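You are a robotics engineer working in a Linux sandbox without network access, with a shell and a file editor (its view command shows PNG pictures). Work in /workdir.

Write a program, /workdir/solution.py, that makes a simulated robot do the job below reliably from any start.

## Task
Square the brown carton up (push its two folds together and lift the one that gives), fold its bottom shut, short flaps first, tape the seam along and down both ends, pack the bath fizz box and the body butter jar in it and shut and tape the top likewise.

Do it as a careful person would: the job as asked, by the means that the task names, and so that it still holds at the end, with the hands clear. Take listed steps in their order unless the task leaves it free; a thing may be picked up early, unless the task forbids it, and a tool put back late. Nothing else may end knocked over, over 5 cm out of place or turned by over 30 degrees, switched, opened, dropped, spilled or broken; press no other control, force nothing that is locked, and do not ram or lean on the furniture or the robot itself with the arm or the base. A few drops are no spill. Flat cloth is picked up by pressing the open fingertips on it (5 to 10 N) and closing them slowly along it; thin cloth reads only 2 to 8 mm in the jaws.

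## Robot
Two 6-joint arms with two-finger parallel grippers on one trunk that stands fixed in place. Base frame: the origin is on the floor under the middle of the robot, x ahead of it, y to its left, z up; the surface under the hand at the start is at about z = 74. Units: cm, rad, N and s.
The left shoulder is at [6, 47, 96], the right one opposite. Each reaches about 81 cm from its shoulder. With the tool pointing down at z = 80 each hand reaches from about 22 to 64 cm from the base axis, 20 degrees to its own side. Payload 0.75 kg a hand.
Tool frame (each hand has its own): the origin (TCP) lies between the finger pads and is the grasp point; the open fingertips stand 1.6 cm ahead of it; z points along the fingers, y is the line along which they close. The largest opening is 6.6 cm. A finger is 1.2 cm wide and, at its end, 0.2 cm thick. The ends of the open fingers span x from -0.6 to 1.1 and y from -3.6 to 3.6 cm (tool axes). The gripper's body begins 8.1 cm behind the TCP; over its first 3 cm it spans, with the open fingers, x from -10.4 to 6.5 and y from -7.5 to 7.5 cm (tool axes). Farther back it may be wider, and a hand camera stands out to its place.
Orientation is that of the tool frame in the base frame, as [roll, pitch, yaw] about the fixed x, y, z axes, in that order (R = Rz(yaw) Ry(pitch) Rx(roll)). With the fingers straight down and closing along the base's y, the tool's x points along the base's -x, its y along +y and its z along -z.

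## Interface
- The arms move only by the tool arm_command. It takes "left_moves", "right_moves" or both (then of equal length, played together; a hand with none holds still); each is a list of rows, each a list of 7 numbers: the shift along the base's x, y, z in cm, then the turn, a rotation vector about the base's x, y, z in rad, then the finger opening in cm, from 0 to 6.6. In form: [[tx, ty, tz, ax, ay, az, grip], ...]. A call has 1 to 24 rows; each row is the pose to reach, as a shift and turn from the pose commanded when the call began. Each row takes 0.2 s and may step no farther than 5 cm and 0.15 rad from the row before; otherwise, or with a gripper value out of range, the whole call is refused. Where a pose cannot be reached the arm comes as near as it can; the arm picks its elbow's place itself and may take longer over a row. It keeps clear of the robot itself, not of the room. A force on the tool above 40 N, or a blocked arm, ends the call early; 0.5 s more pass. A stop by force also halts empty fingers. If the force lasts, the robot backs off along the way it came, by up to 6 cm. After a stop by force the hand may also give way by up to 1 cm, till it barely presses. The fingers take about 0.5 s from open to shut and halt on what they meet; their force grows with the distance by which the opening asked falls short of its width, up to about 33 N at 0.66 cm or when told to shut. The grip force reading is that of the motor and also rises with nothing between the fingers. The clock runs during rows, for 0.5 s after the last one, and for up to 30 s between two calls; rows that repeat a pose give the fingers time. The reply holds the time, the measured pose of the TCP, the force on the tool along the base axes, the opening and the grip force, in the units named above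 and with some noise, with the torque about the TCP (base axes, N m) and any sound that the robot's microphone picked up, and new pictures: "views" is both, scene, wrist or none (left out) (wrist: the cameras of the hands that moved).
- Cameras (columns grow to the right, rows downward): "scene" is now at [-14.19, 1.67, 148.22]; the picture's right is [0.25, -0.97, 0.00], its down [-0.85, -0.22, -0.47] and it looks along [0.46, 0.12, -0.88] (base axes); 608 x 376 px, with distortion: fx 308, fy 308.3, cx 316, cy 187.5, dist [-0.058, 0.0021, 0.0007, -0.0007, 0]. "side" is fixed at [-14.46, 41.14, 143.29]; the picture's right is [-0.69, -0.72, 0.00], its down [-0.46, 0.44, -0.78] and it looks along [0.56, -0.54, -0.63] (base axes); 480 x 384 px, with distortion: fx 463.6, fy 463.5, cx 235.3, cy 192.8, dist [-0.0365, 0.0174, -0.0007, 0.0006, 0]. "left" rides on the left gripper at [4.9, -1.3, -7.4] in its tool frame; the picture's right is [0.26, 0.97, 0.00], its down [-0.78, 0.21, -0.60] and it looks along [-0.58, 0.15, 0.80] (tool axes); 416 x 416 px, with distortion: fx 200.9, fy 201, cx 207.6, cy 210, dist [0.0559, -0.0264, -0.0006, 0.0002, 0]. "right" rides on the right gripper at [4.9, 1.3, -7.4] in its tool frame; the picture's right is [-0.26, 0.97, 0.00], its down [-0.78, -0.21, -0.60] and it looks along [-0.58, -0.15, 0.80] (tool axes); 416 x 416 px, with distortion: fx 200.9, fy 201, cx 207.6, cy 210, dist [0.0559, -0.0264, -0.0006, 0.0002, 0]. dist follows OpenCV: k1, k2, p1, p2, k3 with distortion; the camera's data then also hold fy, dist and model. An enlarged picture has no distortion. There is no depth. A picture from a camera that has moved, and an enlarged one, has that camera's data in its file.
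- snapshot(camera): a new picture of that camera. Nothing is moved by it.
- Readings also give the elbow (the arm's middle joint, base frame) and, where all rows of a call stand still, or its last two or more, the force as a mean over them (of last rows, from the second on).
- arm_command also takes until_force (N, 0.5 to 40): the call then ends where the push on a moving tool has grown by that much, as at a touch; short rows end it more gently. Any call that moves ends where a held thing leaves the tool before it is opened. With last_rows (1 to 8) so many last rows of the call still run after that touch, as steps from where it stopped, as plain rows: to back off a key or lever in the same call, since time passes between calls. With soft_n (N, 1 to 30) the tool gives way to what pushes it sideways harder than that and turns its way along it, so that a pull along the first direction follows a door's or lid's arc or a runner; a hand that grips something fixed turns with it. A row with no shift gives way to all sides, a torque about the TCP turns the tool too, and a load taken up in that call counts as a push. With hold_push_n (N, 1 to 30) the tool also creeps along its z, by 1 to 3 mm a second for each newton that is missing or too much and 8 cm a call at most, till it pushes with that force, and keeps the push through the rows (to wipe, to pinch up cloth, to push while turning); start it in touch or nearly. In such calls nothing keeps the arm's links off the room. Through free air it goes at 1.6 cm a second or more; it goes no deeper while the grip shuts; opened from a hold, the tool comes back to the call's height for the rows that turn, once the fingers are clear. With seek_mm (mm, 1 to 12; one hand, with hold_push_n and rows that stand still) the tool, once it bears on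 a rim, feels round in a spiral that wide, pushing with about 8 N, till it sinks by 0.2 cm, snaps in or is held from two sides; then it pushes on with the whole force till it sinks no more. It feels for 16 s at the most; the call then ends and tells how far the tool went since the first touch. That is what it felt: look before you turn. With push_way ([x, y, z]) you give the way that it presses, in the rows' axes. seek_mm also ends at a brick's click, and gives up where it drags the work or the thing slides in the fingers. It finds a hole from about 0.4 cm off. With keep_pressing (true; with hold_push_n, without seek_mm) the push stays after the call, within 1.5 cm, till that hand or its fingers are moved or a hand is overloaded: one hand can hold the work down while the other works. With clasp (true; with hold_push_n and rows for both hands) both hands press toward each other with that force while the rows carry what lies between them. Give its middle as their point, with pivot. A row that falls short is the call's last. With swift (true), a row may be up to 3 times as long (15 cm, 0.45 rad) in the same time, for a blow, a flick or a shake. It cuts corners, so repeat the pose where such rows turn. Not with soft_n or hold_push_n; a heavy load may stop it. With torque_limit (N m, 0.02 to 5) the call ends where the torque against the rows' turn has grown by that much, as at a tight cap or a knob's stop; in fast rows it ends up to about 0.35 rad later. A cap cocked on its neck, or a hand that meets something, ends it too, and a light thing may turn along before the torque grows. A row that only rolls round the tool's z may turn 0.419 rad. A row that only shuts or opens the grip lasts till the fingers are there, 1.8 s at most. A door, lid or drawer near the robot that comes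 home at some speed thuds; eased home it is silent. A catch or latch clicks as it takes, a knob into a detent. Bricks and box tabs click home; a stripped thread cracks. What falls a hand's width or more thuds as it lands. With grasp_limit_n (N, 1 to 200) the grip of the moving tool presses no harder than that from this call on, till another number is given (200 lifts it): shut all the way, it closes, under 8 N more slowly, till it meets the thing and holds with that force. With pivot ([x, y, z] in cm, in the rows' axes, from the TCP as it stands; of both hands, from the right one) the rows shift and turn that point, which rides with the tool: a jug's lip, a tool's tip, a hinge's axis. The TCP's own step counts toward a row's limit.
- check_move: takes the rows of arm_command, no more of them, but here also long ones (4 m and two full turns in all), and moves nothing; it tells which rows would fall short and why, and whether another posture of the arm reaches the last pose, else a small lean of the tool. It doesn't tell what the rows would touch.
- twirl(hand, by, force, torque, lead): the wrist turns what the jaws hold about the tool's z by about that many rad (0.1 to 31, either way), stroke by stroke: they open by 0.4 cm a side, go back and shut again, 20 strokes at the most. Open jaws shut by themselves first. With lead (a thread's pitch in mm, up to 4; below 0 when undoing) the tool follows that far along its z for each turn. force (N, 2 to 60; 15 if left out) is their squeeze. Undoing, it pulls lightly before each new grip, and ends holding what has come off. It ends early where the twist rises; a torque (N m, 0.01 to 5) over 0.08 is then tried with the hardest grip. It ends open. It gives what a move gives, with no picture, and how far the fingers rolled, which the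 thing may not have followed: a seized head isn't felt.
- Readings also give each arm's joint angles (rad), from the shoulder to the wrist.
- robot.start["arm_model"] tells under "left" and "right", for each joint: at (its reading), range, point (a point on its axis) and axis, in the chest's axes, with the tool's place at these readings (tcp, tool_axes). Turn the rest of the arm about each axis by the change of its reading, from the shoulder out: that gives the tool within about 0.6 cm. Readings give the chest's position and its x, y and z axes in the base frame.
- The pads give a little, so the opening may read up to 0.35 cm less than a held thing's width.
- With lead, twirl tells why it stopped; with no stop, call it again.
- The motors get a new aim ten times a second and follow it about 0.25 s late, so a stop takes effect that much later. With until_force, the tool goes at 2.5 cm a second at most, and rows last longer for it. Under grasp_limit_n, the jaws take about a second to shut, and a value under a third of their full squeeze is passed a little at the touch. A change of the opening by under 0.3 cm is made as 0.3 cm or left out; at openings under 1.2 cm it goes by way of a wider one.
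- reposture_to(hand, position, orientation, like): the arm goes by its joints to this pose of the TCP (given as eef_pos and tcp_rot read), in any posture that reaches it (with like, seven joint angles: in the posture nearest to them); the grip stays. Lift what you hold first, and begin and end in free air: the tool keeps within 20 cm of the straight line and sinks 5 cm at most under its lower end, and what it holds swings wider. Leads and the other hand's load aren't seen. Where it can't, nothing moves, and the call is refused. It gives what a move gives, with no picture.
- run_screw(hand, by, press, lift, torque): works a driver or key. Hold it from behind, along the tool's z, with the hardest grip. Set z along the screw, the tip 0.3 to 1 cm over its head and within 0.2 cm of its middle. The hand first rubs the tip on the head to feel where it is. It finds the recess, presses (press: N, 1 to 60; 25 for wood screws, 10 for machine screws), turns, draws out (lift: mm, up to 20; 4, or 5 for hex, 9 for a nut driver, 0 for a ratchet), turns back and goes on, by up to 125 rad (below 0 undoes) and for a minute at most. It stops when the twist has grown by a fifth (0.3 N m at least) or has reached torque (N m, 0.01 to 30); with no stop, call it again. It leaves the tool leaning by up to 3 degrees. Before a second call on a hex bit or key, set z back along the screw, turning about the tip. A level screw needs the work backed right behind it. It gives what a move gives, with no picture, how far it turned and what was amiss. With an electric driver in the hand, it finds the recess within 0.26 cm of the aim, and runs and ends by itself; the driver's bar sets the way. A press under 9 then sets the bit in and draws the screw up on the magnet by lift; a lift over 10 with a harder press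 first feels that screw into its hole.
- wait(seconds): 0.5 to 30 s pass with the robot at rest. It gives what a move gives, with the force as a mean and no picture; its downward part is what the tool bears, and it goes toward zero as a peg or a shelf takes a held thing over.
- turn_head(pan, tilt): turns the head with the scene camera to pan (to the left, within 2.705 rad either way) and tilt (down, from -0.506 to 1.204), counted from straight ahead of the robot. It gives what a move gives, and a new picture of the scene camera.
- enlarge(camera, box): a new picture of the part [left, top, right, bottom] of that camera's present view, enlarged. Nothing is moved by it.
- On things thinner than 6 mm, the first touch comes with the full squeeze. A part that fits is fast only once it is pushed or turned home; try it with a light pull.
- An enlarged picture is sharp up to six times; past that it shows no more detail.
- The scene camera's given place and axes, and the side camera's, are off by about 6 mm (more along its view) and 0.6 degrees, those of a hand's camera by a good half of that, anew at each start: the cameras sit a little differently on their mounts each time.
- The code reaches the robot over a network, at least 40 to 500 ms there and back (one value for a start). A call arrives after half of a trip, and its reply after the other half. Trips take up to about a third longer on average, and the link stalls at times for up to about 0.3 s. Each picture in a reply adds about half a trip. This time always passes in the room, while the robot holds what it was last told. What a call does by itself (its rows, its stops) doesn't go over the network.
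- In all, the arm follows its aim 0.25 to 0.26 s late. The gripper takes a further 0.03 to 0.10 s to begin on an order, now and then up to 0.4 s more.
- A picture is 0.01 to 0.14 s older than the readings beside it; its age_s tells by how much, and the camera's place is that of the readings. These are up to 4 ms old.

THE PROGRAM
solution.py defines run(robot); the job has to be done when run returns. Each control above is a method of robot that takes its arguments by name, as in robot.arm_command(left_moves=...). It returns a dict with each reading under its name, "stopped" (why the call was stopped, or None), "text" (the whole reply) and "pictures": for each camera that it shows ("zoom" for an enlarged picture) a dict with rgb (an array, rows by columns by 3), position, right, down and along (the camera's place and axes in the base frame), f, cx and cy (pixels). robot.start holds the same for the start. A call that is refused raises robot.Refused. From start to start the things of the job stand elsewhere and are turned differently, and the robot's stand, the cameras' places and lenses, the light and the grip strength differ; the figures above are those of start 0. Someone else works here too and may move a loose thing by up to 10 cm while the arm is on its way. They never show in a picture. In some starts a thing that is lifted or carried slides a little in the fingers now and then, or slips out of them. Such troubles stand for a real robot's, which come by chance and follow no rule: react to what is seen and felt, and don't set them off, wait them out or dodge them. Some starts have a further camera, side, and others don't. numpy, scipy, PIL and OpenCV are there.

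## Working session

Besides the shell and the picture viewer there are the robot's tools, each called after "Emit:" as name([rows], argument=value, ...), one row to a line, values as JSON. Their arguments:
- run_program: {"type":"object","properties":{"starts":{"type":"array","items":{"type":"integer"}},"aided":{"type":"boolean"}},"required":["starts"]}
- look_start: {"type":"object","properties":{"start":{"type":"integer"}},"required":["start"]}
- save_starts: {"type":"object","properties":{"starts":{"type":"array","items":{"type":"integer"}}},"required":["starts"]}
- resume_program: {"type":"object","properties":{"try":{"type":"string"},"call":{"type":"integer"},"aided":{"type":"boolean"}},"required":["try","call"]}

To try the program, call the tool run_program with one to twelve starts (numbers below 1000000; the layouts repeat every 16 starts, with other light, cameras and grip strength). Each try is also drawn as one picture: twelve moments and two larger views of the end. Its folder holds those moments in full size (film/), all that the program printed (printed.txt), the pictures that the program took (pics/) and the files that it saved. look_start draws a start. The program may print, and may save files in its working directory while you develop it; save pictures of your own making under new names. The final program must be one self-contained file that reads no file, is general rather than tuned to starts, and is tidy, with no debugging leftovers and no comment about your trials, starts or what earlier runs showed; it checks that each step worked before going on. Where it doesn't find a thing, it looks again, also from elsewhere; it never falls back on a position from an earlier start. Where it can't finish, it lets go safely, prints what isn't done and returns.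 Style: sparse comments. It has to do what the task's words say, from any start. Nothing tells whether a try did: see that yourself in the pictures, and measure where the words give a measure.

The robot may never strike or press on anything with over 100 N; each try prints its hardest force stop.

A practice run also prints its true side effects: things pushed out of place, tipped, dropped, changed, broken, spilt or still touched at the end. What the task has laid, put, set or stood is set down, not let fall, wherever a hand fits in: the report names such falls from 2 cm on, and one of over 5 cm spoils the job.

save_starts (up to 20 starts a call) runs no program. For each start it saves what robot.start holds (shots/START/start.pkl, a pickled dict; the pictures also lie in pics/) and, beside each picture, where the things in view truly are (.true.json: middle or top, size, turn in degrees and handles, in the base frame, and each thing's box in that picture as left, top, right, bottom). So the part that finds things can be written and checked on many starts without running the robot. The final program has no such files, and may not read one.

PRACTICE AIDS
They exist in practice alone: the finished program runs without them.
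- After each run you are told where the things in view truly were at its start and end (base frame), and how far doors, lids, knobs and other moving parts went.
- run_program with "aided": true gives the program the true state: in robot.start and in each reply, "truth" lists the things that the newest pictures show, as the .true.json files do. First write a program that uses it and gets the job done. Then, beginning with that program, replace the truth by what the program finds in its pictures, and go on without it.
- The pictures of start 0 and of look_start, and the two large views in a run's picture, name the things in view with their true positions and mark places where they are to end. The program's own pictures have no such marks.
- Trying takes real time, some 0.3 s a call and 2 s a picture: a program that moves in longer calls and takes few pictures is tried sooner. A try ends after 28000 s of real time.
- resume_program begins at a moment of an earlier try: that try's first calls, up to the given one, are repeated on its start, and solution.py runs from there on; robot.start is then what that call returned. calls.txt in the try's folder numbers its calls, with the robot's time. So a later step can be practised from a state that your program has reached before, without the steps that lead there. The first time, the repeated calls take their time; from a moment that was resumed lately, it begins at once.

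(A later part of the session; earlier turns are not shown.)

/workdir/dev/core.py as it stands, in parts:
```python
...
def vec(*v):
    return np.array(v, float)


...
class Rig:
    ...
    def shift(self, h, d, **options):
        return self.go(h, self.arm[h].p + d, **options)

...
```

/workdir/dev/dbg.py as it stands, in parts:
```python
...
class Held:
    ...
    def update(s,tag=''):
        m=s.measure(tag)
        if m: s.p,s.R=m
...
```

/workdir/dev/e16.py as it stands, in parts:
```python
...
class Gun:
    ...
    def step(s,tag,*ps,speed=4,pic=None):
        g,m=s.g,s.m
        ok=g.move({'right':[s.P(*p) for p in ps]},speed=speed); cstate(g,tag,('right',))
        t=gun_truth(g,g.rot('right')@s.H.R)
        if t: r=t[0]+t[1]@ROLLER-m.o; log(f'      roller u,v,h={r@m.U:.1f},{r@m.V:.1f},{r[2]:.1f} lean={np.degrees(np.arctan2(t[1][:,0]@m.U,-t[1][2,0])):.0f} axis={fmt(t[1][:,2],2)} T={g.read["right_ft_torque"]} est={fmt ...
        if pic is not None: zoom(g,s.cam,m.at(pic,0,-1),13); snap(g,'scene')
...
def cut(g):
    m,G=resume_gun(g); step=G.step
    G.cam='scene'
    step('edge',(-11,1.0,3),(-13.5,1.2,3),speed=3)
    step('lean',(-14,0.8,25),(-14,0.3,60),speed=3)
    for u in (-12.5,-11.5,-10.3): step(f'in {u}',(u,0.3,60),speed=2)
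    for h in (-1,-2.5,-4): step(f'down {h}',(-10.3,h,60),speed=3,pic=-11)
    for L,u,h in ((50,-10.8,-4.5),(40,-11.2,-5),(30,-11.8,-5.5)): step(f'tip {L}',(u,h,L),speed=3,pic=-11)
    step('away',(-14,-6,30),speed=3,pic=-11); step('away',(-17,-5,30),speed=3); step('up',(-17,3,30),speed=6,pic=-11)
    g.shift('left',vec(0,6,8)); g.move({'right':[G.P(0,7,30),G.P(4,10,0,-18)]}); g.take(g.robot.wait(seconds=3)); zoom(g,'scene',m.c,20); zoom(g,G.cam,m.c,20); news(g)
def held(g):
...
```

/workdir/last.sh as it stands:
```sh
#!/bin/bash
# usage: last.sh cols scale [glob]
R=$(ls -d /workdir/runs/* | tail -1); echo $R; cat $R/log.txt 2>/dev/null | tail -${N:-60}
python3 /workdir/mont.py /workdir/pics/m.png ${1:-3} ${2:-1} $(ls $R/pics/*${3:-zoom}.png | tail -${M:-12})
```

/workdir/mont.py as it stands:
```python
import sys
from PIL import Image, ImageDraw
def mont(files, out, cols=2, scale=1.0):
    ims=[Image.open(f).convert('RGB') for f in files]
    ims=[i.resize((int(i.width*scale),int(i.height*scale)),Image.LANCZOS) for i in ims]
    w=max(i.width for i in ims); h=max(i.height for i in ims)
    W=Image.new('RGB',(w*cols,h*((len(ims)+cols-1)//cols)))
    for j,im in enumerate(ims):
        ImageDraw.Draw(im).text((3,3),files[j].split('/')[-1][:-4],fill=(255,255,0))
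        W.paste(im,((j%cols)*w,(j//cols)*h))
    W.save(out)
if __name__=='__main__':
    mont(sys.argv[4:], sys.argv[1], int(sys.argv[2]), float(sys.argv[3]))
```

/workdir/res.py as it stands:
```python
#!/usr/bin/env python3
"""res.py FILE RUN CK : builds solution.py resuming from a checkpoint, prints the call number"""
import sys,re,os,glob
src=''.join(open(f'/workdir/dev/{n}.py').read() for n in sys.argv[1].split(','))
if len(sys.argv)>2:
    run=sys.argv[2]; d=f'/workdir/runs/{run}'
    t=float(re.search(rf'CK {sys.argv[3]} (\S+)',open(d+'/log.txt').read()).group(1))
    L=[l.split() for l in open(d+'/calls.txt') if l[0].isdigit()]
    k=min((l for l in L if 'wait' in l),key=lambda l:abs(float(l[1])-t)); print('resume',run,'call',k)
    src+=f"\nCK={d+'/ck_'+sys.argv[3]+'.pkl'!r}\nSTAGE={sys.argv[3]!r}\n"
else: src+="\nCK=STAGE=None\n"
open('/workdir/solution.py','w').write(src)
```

```bash
cd /workdir && N=60 ./last.sh 4 0.75 | grep -v "NEW\|KEY" | cut -c1-230 | sed 's/e1=.*top=[^ ]* //; s/T\[[^]]*\] //; s/th=88 B[^]]*\] //'
```

```text
/workdir/runs/039_start44
edge t=305 c=31.9,-6.4,85.9 | r 21.7,-2.3,110.0 e=0.0,-0.3,0.5 F=8,11,-2 
      roller u,v,h=-14.3,-0.8,1.2 lean=0 axis=-0.16,-0.99,0.04 T=[0.14, 0.08, 0.31] est=-13.7,-0.0,1.7
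lean t=314 c=31.9,-6.4,85.9 | r 5.1,0.7,102.0 e=0.4,-0.3,-0.4 F=5,-10,-2 
      roller u,v,h=-12.8,-2.5,-1.1 lean=57 axis=-0.30,-0.95,0.03 T=[-0.14, 0.61, 0.22] est=-14.2,-0.9,-0.7
in -12.5 t=315 c=32.2,-6.5,85.9 | r 6.1,0.4,101.8 e=-0.1,-0.3,-0.6 F=-9,11,-8 
      roller u,v,h=-12.0,-2.3,-1.6 lean=56 axis=-0.28,-0.96,0.04 T=[0.34, 0.64, -0.41] est=-13.2,-0.8,-1.1
in -11.5 t=316 c=32.5,-6.5,85.9 | r 6.9,0.3,101.9 e=-0.3,-0.2,-0.5 F=-10,12,-8 
      roller u,v,h=-11.6,-2.4,-1.8 lean=55 axis=-0.29,-0.96,0.03 T=[0.41, 0.74, -0.4] est=-12.6,-0.7,-1.1
in -10.3 t=318 c=32.7,-6.5,85.9 | r 8.0,0.1,101.9 e=-0.4,-0.3,-0.5 F=-9,12,-7 
      roller u,v,h=-11.4,-2.7,-2.6 lean=51 axis=-0.32,-0.95,0.03 T=[0.18, 0.88, -0.13] est=-11.5,-0.7,-1.1
down -1 t=319 c=32.7,-6.5,85.9 | r 8.2,0.1,100.8 e=-0.1,-0.2,-0.3 F=-5,3,3 
      roller u,v,h=-11.4,-2.9,-3.8 lean=50 axis=-0.34,-0.94,0.03 T=[-0.16, 1.13, 0.08] est=-11.3,-0.6,-2.3
down -2.5 t=321 c=32.7,-6.5,85.9 | r 8.2,0.1,99.3 e=-0.2,-0.2,-0.2 F=-6,3,3 
      roller u,v,h=-11.5,-3.0,-5.2 lean=50 axis=-0.35,-0.94,0.04 T=[-0.16, 1.12, 0.06] est=-11.3,-0.6,-3.7
down -4 t=322 c=32.7,-6.5,85.9 | r 8.2,0.1,97.9 e=-0.2,-0.2,-0.2 F=-6,2,3 
      roller u,v,h=-11.5,-2.9,-6.7 lean=50 axis=-0.34,-0.94,0.04 T=[-0.2, 1.14, 0.04] est=-11.3,-0.6,-5.1
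tip 50 t=325 c=32.7,-6.5,85.9 | r 10.1,-0.2,99.5 e=-0.1,-0.2,-0.4 F=-7,12,-8  heard=snap
      roller u,v,h=-11.9,-2.7,-6.8 lean=41 axis=-0.33,-0.94,0.05 T=[0.32, 0.37, -0.36] est=-11.4,-0.5,-5.3
tip 40 t=327 c=32.9,-6.4,85.9 | r 12.0,-0.5,101.2 e=-0.5,-0.1,-0.0 F=-8,13,-6 
      roller u,v,h=-12.8,-2.4,-6.4 lean=32 axis=-0.31,-0.95,0.07 T=[0.39, 0.15, -0.15] est=-12.0,-0.4,-5.2
tip 30 t=329 c=32.9,-6.4,85.9 | r 14.2,-0.9,102.9 e=-0.6,-0.1,0.9 F=-7,-1,-5 
      roller u,v,h=-13.5,-1.9,-5.6 lean=23 axis=-0.30,-0.95,0.07 T=[0.17, 0.27, -0.18] est=-12.7,0.1,-4.7
away t=330 c=32.9,-6.4,85.9 | r 12.9,-0.5,101.9 e=0.2,-0.1,0.4 F=3,-9,1 
      roller u,v,h=-13.0,-1.8,-6.1 lean=29 axis=-0.27,-0.96,0.07 T=[-0.26, -0.01, 0.37] est=-13.9,-0.1,-5.6
away t=333 c=32.9,-6.4,85.9 | r 10.0,-0.0,102.8 e=0.3,-0.2,0.3 F=2,-5,-5 
      roller u,v,h=-15.7,-1.6,-5.3 lean=29 axis=-0.28,-0.96,0.05 T=[-0.16, 0.12, 0.31] est=-17.0,-0.2,-4.8
up t=335 c=32.9,-6.4,85.9 | r 9.5,-0.0,110.0 e=-0.2,-0.1,-0.4 F=-2,1,-11 
      roller u,v,h=-16.8,-2.2,1.7 lean=28 axis=-0.26,-0.96,0.09 T=[0.18, 0.03, -0.3] est=-18.0,-0.6,2.3
cut t=349 c=32.6,-5.5,85.9 | l 35.0,4.8,97.8 e=0.2,0.2,0.4 F=11,-11,-1 | r 36.4,-22.9,118.5 e=-0.3,0.0,0.4 F=-10,0,-11 
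CK cut 350.8
```

View /workdir/pics/m.png

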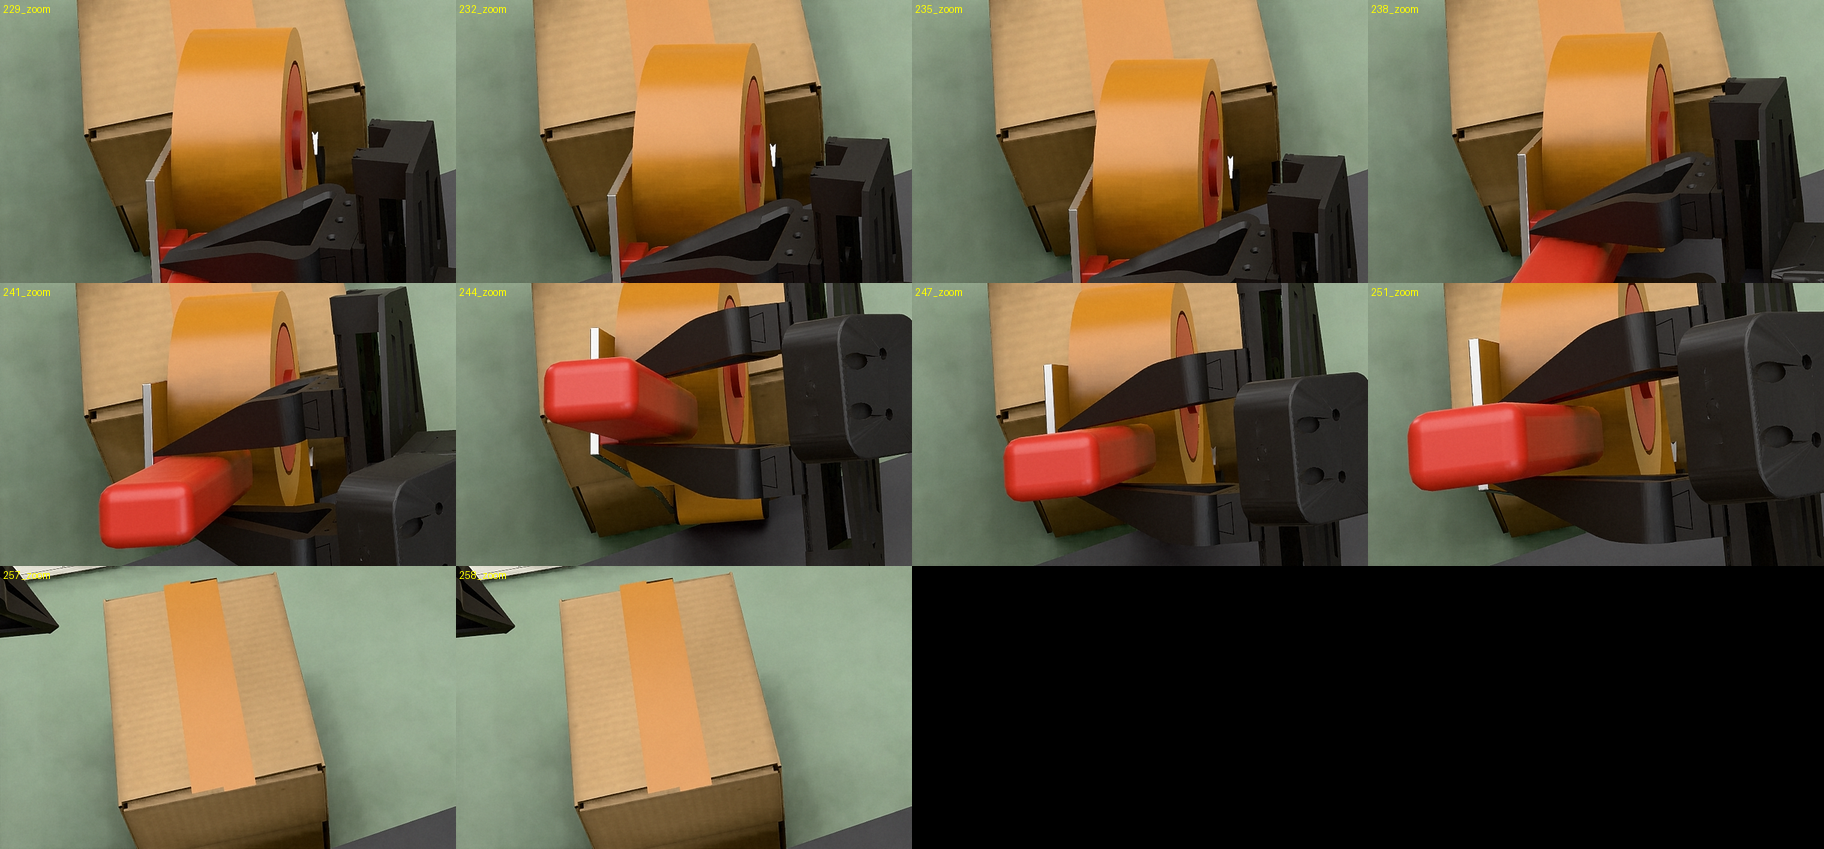

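```bash
cd /workdir && python3 - <<'E'
s=open('dev/e16.py').read()
i=s.index("    step('edge',(-11,1.0,3)"); j=s.index("    g.shift('left',vec(0,6,8))")
s=s[:i]+"""    g.shift('left',-0.4*Z,speed=2)
    step('edge',(-11,1.0,3),(-13,1.2,3),speed=3)
    step('lean',(-14,1,25),(-15,1,62),speed=3)
    G.H.update('leaned'); step('aimed',(-13.2,0.6,62),speed=3); G.H.update('again'); step('aimed',(-13.0,0.6,62),speed=3)
    for u in (-11.8,-10.6): step(f'in {u}',(u,0.6,62),speed=2)
    for h in (-1,-2.5,-4.5): step(f'down {h}',(-10.6,h,62),speed=3,pic=-11)
    for L,u,h in ((52,-11,-5),(42,-11.5,-5.5)): step(f'tip {L}',(u,h,L),speed=3,pic=-11)
    step('away',(-15,-5,42),speed=3); step('up',(-16,3,35),speed=6,pic=-11)
"""+s[j:]
s=s.replace("g.shift('left',vec(0,6,8));","g.shift('left',vec(0,0,3)); g.shift('left',vec(0,8,6));")
open('dev/e16.py','w').write(s)
E
./res.py core,dbg,e11,e14,e15,e16 037_start44 first && python3 dev/mock.py 12 2>&1 | tail -4
```

```text
resume 037_start44 call ['178', '302.1', 's', 'wait']
calls 37 clock 47
left qmin [0.72 0.19 1.39 0.6  0.85 1.87] qmax [0.86 0.53 1.59 0.65 1.05 1.95]
right qmin [ 0.14 -0.41  1.9  -1.85 -1.25 -1.91] qmax [ 1.97  0.19  2.35  1.38 -0.01  1.56]
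```

Emit:
resume_program(try="037_start44", call=178, aided=true)

```text
start 44: the program ran to its end; ended at 348 s after 37 calls; force stops 0; side effects: order gun is still touched; picture: runs/040_start44/film.png
truly, at the start (base frame, cm): brown carton middle [34.7, -1.9, 74.2], turned -87.0 degrees; bath fizz box middle [46.5, 24.7, 77.4], turned -86.0 degrees; brown carton inside top [31.0, -2.1, 81.8], turned -87.0 degrees; body butter jar middle [37.4, 24.5, 77.6], turned -89.0 degrees; brown carton left wall middle [34.6, 1.1, 74.8], turned to 2.0 degrees (shut 90.0, open 0.0); order board middle [41.7, 24.6, 74.4], turned -89.0 degrees; brown carton left top flap middle [42.3, 1.5, 74.8], turned to 0.0 degrees (shut 90.0, open 0.0); brown carton left bottom flap middle [26.9, 0.6, 74.8], turned to 0.0 degrees (shut 90.0, open 0.0); brown carton front top flap middle [42.9, -1.5, 74.2], turned to 0.0 degrees (shut 90.0, open 0.0); brown carton front bottom flap middle [26.6, -2.4, 74.2], turned to 0.0 degrees (shut 90.0, open 0.0); brown carton back wall middle [35.6, -16.9, 75.1], turned to 178.0 degrees (shut 90.0, open 0.0); brown carton back top flap middle [43.7, -16.5, 75.1], turned to 0.0 degrees (shut 90.0, open 0.0); brown carton back bottom flap middle [27.4, -17.4, 75.1], turned to 0.0 degrees (shut 90.0, open 0.0); brown carton right wall middle [35.7, -19.9, 74.4], turned to 2.0 degrees (shut 90.0, open 0.0); brown carton right top flap middle [43.5, -19.5, 74.4], turned to -0.0 degrees (shut 90.0, open 0.0); brown carton right bottom flap middle [28.0, -20.3, 74.4], turned to -0.0 degrees (shut 90.0, open 0.0)
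truly, at the end (base frame, cm): brown carton middle [33.7, 1.3, 85.9], turned 171.0 degrees; bath fizz box middle [46.5, 24.7, 77.4], turned -86.0 degrees; brown carton inside top [32.5, -6.2, 89.6], turned 171.0 degrees; body butter jar middle [37.4, 24.5, 77.6], turned -89.0 degrees; red tape gun middle [36.8, -25.3, 115.3], turned 93.0 degrees; brown carton front bottom flap middle [33.1, -2.4, 90.2], turned to 90.3 degrees (shut 90.0, open 0.0); brown carton left bottom flap middle [39.0, -7.2, 89.8], turned to 90.0 degrees (shut 90.0, open 0.0); brown carton right bottom flap middle [25.4, -5.2, 89.8], turned to 90.0 degrees (shut 90.0, open 0.0); brown carton back bottom flap middle [31.4, -10.0, 90.2], turned to 90.2 degrees (shut 90.0, open 0.0); brown carton left wall middle [42.8, -7.9, 85.9], turned to 88.2 degrees (shut 90.0, open 0.0); brown carton right wall middle [21.7, -4.5, 85.9], turned to 88.2 degrees (shut 90.0, open 0.0); brown carton back wall middle [30.8, -13.7, 85.9], turned to 91.8 degrees (shut 90.0, open 0.0); brown carton left top flap middle [42.8, -7.9, 78.2], turned to 0.0 degrees (shut 90.0, open 0.0); brown carton right top flap middle [21.7, -4.5, 78.2], turned to 0.5 degrees (shut 90.0, open 0.0); brown carton back top flap middle [30.8, -13.7, 77.8], turned to 0.5 degrees (shut 90.0, open 0.0); order board middle [41.7, 24.6, 74.4], turned -89.0 degrees
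truly, parts that move: brown carton left wall turns from 90 (shut) to 0 (open) degrees: 2 at the start, 2 to 88.3 on the way, 88.2 at the end; brown carton left top flap turns from 90 (shut) to 0 (open) degrees: 0 at the start, 0 to 0 on the way, 0 at the end; brown carton left bottom flap turns from 90 (shut) to 0 (open) degrees: 0 at the start, 0 to 90 on the way, 90 at the end; brown carton front top flap turns from 90 (shut) to 0 (open) degrees: 0 at the start, -3.6 to 0 on the way, -2.3 at the end; brown carton front bottom flap turns from 90 (shut) to 0 (open) degrees: 0 at the start, 0 to 90.3 on the way, 90.3 at the end; brown carton back wall turns from 90 (shut) to 0 (open) degrees: 178 at the start, 91.7 to 178 on the way, 91.8 at the end; brown carton back top flap turns from 90 (shut) to 0 (open) degrees: 0 at the start, 0 to 6.2 on the way, 0.5 at the end; brown carton back bottom flap turns from 90 (shut) to 0 (open) degrees: 0 at the start, 0 to 90.2 on the way, 90.2 at the end
```

```bash
cd /workdir && N=60 ./last.sh 4 0.75 | grep -v "NEW\|KEY" | cut -c1-230 | sed 's/e1=.*top=[^ ]* //; s/T\[[^]]*\] //; s/th=88 B[^]]*\] //'
```

```text
/workdir/runs/040_start44
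edge t=305 c=31.9,-6.5,85.9 | r 22.2,-2.4,110.1 e=-0.0,-0.3,0.5 F=7,12,-3 
      roller u,v,h=-13.6,-1.0,1.2 lean=1 axis=-0.15,-0.99,0.04 T=[0.1, 0.07, 0.31] est=-13.2,-0.0,1.7
lean t=315 c=31.9,-6.6,85.9 | r 3.7,0.9,102.2 e=0.4,-0.4,-0.4 F=6,-10,-2 
      roller u,v,h=-13.9,-2.4,-0.6 lean=58 axis=-0.29,-0.96,0.03 T=[-0.06, 0.52, 0.26] est=-15.2,-0.9,-0.1
   gun leaned roller=17.8,-6.2,89.2 axis=-0.29,-0.96,0.03 dR=1.7,-4.8,-0.7 droller=1.8,-0.1,-0.9
aimed t=316 c=31.9,-6.6,85.9 | r 3.8,0.8,101.8 e=0.5,-0.2,-0.7 F=-6,11,-8 
      roller u,v,h=-13.2,-1.0,-0.6 lean=60 axis=-0.21,-0.98,0.02 T=[0.31, 0.27, -0.3] est=-13.2,-1.1,-0.6
   gun again roller=18.7,-5.0,89.2 axis=-0.21,-0.98,0.02 dR=0.3,0.3,-0.2 droller=-0.1,0.0,0.0
aimed t=317 c=31.9,-6.6,85.9 | r 4.1,0.7,101.7 e=0.5,-0.3,-0.7 F=-6,12,-11 
      roller u,v,h=-12.8,-1.2,-0.5 lean=61 axis=-0.21,-0.98,0.03 T=[0.37, 0.17, -0.15] est=-13.0,-1.2,-0.7
in -11.8 t=318 c=31.9,-6.6,85.9 | r 5.0,0.6,101.8 e=0.2,-0.2,-0.6 F=-8,12,-9 
      roller u,v,h=-12.0,-1.1,-0.6 lean=60 axis=-0.20,-0.98,0.04 T=[0.29, 0.39, -0.3] est=-12.1,-1.0,-0.7
in -10.6 t=319 c=32.2,-6.6,85.9 | r 5.6,0.5,102.0 e=-0.4,-0.1,-0.4 F=-10,12,-8  heard=rip
      roller u,v,h=-11.7,-0.7,-0.7 lean=59 axis=-0.19,-0.98,0.02 T=[0.37, 0.73, -0.31] est=-11.7,-0.6,-0.8
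down -1 t=320 c=32.2,-6.6,85.9 | r 5.8,0.4,100.6 e=-0.1,-0.2,-0.2 F=-5,2,4  heard=rip
      roller u,v,h=-11.7,-0.8,-2.4 lean=57 axis=-0.20,-0.98,0.02 T=[-0.18, 1.06, 0.19] est=-11.5,-0.7,-2.3
down -2.5 t=322 c=32.2,-6.6,85.9 | r 5.8,0.5,99.0 e=-0.2,-0.1,-0.3 F=-5,1,3  heard=rip
      roller u,v,h=-11.7,-0.7,-3.9 lean=57 axis=-0.19,-0.98,0.02 T=[-0.22, 1.04, 0.16] est=-11.6,-0.6,-3.8
down -4.5 t=324 c=32.2,-6.6,85.9 | r 5.8,0.5,97.2 e=-0.2,-0.2,-0.1 F=-5,3,4 
      roller u,v,h=-11.7,-0.6,-5.7 lean=57 axis=-0.20,-0.98,-0.00 T=[-0.23, 1.05, 0.16] est=-11.5,-0.6,-5.7
tip 52 t=326 c=32.2,-6.6,85.9 | r 8.0,0.1,98.9 e=0.1,-0.2,-0.6 F=-6,11,-11 
      roller u,v,h=-11.7,-0.7,-6.0 lean=49 axis=-0.20,-0.98,0.02 T=[0.32, 0.44, -0.18] est=-11.4,-0.8,-6.1
tip 42 t=328 c=32.2,-6.6,85.9 | r 10.4,-0.3,100.6 e=0.3,-0.2,-0.6 F=-4,13,-10 
      roller u,v,h=-12.2,-0.5,-6.2 lean=39 axis=-0.21,-0.98,-0.00 T=[0.38, 0.24, -0.22] est=-11.7,-0.7,-6.3
away t=330 c=32.2,-6.6,85.9 | r 7.0,0.4,101.6 e=0.4,-0.2,-0.1 F=4,-10,-1 
      roller u,v,h=-15.5,-0.3,-5.3 lean=39 axis=-0.20,-0.98,0.00 T=[-0.23, 0.24, 0.27] est=-15.1,-0.6,-5.4
up t=333 c=32.2,-6.6,85.9 | r 7.9,0.3,110.5 e=0.2,-0.1,-0.4 F=-4,4,-9 
      roller u,v,h=-17.2,-0.5,2.3 lean=31 axis=-0.19,-0.98,0.02 T=[0.16, 0.2, -0.33] est=-16.6,-0.6,2.3
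cut t=346 c=32.2,-6.2,85.9 | l 34.9,6.7,98.5 e=0.0,0.2,0.5 F=10,-11,-1 | r 35.8,-23.1,120.0 e=-0.3,-0.1,0.2 F=-10,1,-10 
CK cut 347.9
```

View /workdir/pics/m.png

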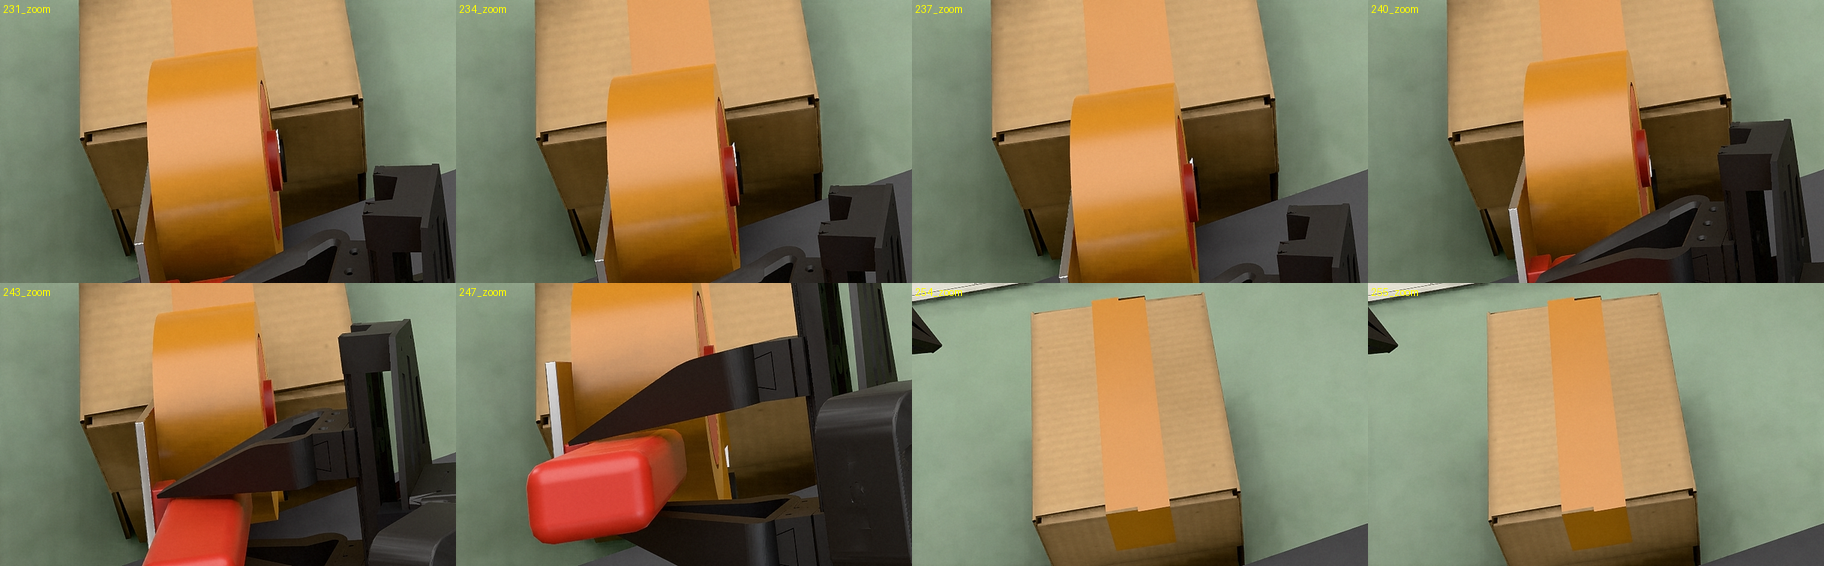

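```bash
cd /workdir && ls && cat dev/core.py
```

```text
dev
last.sh
mont.py
pics
res.py
runs
shots
solution.py
start0
import cv2
import numpy as np
from scipy.spatial.transform import Rotation as Rot

HANDS = ('left', 'right')
X, Y, Z = np.eye(3)
TIP = 1.6


class Trouble(Exception):
    """A step that cannot be carried out."""


def vec(*v):
    return np.array(v, float)


def unit(v):
    v = np.asarray(v, float)
    return v / np.linalg.norm(v)


def expm(w):
    return cv2.Rodrigues(np.asarray(w, float))[0]


def logm(R):
    return Rot.from_matrix(R).as_rotvec()


def turn(axis, deg):
    return expm(unit(axis) * np.radians(deg))


def heading(deg):
    return turn(Z, deg) @ X


def frame(z, x=None, y=None):
    z = unit(z)
    if x is None:
        x = np.cross(y, z)
    x = unit(x - z * (x @ z))
    return np.column_stack([x, np.cross(z, x), z])


DOWN = frame(-Z, y=Y)


def about_y(a):
    return expm(Y * a)


def about_z(a):
    return expm(Z * a)


class Arm:
    """Kinematics of one arm, and the lag that friction gives its joints."""

    def __init__(self, start, side):
        model = start['arm_model'][side]
        self.used = [i for i, a in enumerate(model['axis']) if np.any(a)]
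        points = np.array(model['point'])[self.used] + start['chest position']
        self.limits = np.array(model['range'])[self.used]
        self.shoulder = points[1]
        self.upper = np.linalg.norm(points[2] - points[1])
        self.fore = np.linalg.norm(points[4] - points[2])
        self.hand = np.linalg.norm(vec(*model['tcp']) + start['chest position'] - points[4])
        rise = (points[2] - points[1])[2] / self.upper
        self.crook = np.arccos(rise) - model['at'][self.used[1]]
        self.sense = np.sign(model['axis'][0][2])
        self.grip = start[side + '_opening']
        self.trim = np.zeros(6)

    def links(self, q):
        """Elbow, wrist, and the tool's position and orientation."""
        s = self.sense
        base = about_z(s * q[0])
        fore = base @ about_y(q[1] + q[2])
        R = fore @ about_z(s * q[3]) @ about_y(q[4]) @ about_z(s * q[5])
        elbow = self.shoulder + self.upper * (base @ about_y(q[1] + self.crook))[:, 2]
        wrist = elbow + self.fore * fore[:, 2]
        return elbow, wrist, wrist + self.hand * R[:, 2], R

    def fk(self, q):
        return self.links(q)[2:]

    def ik(self, p, R, bend=1):
        """Joints with the wrist bent the given way, or None."""
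        w = p - self.hand * R[:, 2] - self.shoulder
        d, a, b = np.linalg.norm(w), self.upper, self.fore
        if not 10 < d < a + b - 0.5:
            return None
        aim, drop = np.arctan2(w[1], w[0]), np.arccos(w[2] / d)
        q2 = drop - np.arccos((a * a + d * d - b * b) / (2 * a * d)) - self.crook
        pitch = drop + np.arccos((b * b + d * d - a * a) / (2 * b * d))
        M = (about_z(aim) @ about_y(pitch)).T @ R
        s = self.sense
        q = vec(s * aim, q2, pitch - q2, s * np.arctan2(bend * M[1, 2], bend * M[0, 2]),
                bend * np.arccos(np.clip(M[2, 2], -1, 1)), s * np.arctan2(bend * M[2, 1], -bend * M[2, 0]))
        return q if self.slack(q) > 0.04 else None

    def slack(self, q):
        return min((q - self.limits[:, 0]).min(), (self.limits[:, 1] - q).min())

    def nearest(self, p, R, q):
        found = [s for s in (self.ik(p, R, 1), self.ik(p, R, -1)) if s is not None]
        return min(found, key=lambda s: np.abs(s - q).max(), default=None)

    def lag_band(self, q):
        reach = np.hypot(*(self.links(q)[1] - self.shoulder)[:2])
        return vec(-4, 0, -4, -6, -6, -4) / 1e3, vec(4, 8 + 0.8 * reach, 17, 6, 7, 4) / 1e3


class Rig:
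    """Cartesian moves of both arms, with their friction made up for."""

    def __init__(self, robot):
        self.robot = robot
        self.read = robot.start
        self.cams = dict(robot.start.get('pictures') or {})
        self.arm = {h: Arm(robot.start, h) for h in HANDS}
        for h in HANDS:
            self.sync(h)

    def pos(self, h):
        return vec(*self.read[h + '_eef_pos'])

    def rot(self, h):
        return Rot.from_euler('xyz', self.read[h + '_tcp_rot']).as_matrix()

    def tip(self, h):
        return self.pos(h) + TIP * self.rot(h)[:, 2]

    def joints(self, h):
        return np.array(self.read[h + '_joint angles'])[self.arm[h].used]

    def force(self, h):
        return vec(*self.read[h + '_force'])

    def opening(self, h):
        return self.read[h + '_opening']

    def lag(self, h):
        return self.pos(h) - self.arm[h].p

    def take(self, reply):
        if 'left_eef_pos' in reply:
            self.read = reply
        self.cams.update(reply.get('pictures') or {})
        return reply

    def sync(self, h):
        """After a stop the arm holds where it is."""
        a = self.arm[h]
        a.q = self.joints(h)
        a.off = np.mean(a.lag_band(a.q), axis=0)
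        a.p, a.R = a.fk(a.q)
        a.sent = a.fk(a.q - a.off - a.trim)

    def repose(self, h, q=None):
        """Goes to these joints by the robot's own means; the commanded pose is then known."""
        a = self.arm[h]
        q = self.joints(h) if q is None else q
        p, R = a.fk(q)
        like = np.zeros(7)
        like[a.used] = q
        self.take(self.robot.reposture_to(hand=h, position=p.tolist(), like=like.tolist(),
                                          orientation=Rot.from_matrix(R).as_euler('xyz').tolist()))
        self.sync(h)
        a.sent, a.off = (p, R), a.q - q - a.trim

    def stretch(self, start, aim, speed, spin, free):
        """Joints, row by row: along a straight line, or by the joints to the wrist bend `free`."""
        ends = {h: self.arm[h].fk(q) for h, q in start.items()}
        swing = {h: logm(aim[h][1] @ ends[h][1].T) for h in start}

        def joints(h, k, near):
            a, (p, R) = self.arm[h], ends[h]
            if free:
                q = a.ik(*aim[h][:2], np.sign(start[h][4]) if free is True else free)
                q = None if q is None else start[h] + (q - start[h]) * k
            else:
                q = a.nearest(p + (aim[h][0] - p) * k, expm(swing[h] * k) @ R, near)
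            if q is None:
                raise Trouble(f'the {h} hand cannot reach {np.round(aim[h][0])}')
            return q

        n = max(max(np.linalg.norm(aim[h][0] - ends[h][0]) / speed,
                    np.linalg.norm(swing[h]) / spin) for h in start)
        n = max(1, int(np.ceil(n / 0.2 - 1e-3)))
        rows, done, todo = [start], 0.0, [k / n for k in range(n, 0, -1)]
        while todo:
            row = {h: joints(h, todo[-1], rows[-1][h]) for h in start}
            if max(np.abs(row[h] - rows[-1][h]).max() for h in start) < 0.22:
                rows.append(row)
                done = todo.pop()
            elif todo[-1] - done > 0.002:
                todo.append((done + todo[-1]) / 2)
            else:
                raise Trouble('a wrist would have to flip over')
        return rows[1:]

    def plan(self, paths, speed, spin, free=False):
        """Rows of (aim, joints, lag, pose to send, grip) for each hand."""
        rows = {h: [] for h in paths}
        last = {h: (self.arm[h].p, self.arm[h].R, self.arm[h].grip) for h in paths}
        q, off = ({h: getattr(self.arm[h], key) for h in paths} for key in ('q', 'off'))
        for step in zip(*paths.values()):
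            last = {h: tuple(old if new is None else new for new, old in zip(s, last[h]))
                    for h, s in zip(paths, step)}
            for row in self.stretch(dict(q), last, speed, spin, free):
                for h, new in row.items():
                    a = self.arm[h]
                    low, high = a.lag_band(new)
                    off[h] = np.clip(off[h] - 6 * (new - q[h]), np.minimum(low, off[h]), np.maximum(high, off[h]))
                    q[h] = new
                    rows[h].append((a.fk(new), new, off[h], a.fk(new - off[h] - a.trim), last[h][2]))
        return rows

    def move(self, paths, speed=14.0, spin=0.55, free=False, **options):
        """Follows lists of (position, orientation, grip), None for 'as it is'. False if stopped."""
        rows = self.plan(paths, min(speed, 20), min(spin, 0.65), free)
        sent = {h: self.arm[h].sent for h in rows}
        ready = []
        for step in zip(*rows.values()):
            step = dict(zip(rows, step))
            swing = {h: logm(r[3][1] @ sent[h][1].T) for h, r in step.items()}
            n = int(max(max(np.linalg.norm(r[3][0] - sent[h][0]) / 4.9, np.linalg.norm(swing[h]) / 0.148)
                        for h, r in step.items())) + 1
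            for k in range(1, n + 1):
                ready.append({h: (*r[:3], (sent[h][0] + (r[3][0] - sent[h][0]) * k / n,
                                           expm(swing[h] * k / n) @ sent[h][1]), r[4])
                              for h, r in step.items()})
            sent = {h: r[3] for h, r in step.items()}
        for i in range(0, len(ready), 24):
            part = ready[i:i + 24]
            moves = {h + '_moves': [[*(r[h][3][0] - self.arm[h].sent[0]).tolist(),
                                     *logm(r[h][3][1] @ self.arm[h].sent[1].T).tolist(),
                                     float(np.clip(r[h][4], 0, 6.6))] for r in part] for h in rows}
            reply = self.take(self.robot.arm_command(**moves, **options))
            for h, r in part[-1].items():
                a = self.arm[h]
                (a.p, a.R), a.q, a.off, a.sent, a.grip = r
            short = [h for h in rows if any(k.startswith(h + ' hand out of reach') for k in reply)]
            if reply['stopped'] or short:
                for h in rows if reply['stopped'] else short:
                    self.sync(h)
                return False
        return True

    def go(self, h, p=None, R=None, grip=None, **options):
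        return self.move({h: [(p, R, grip)]}, **options)

    def shift(self, h, d, **options):
        return self.go(h, self.arm[h].p + d, **options)

    def settle(self, *hands):
        """In free air: takes up what the hands are still off their aims."""
        for h in hands:
            a = self.arm[h]
            now = self.joints(h)
            low, high = a.lag_band(now)
            edge = (a.off <= low + 1e-4) | (a.off >= high - 1e-4)
            a.trim = np.clip(a.trim + (now - a.q) * edge, -0.03, 0.03)
            a.off = a.off + (now - a.q) * ~edge
            a.q = now
        self.move({h: [(None, None, None)] for h in hands})


def project(cam, points):
    d = np.asarray(points, float) - cam['position']
    depth = d @ cam['along']
    x, y = d @ cam['right'] / depth, d @ cam['down'] / depth
    if 'dist' in cam:
        k1, k2, p1, p2, k3 = cam['dist']
        r2 = x * x + y * y
        s = 1 + k1 * r2 + k2 * r2 ** 2 + k3 * r2 ** 3
        x, y = (x * s + 2 * p1 * x * y + p2 * (r2 + 2 * x * x),
                y * s + p1 * (r2 + 2 * y * y) + 2 * p2 * x * y)
    return np.stack([cam['cx'] + cam['f'] * x, cam['cy'] + cam.get('fy', cam['f']) * y], -1)
```

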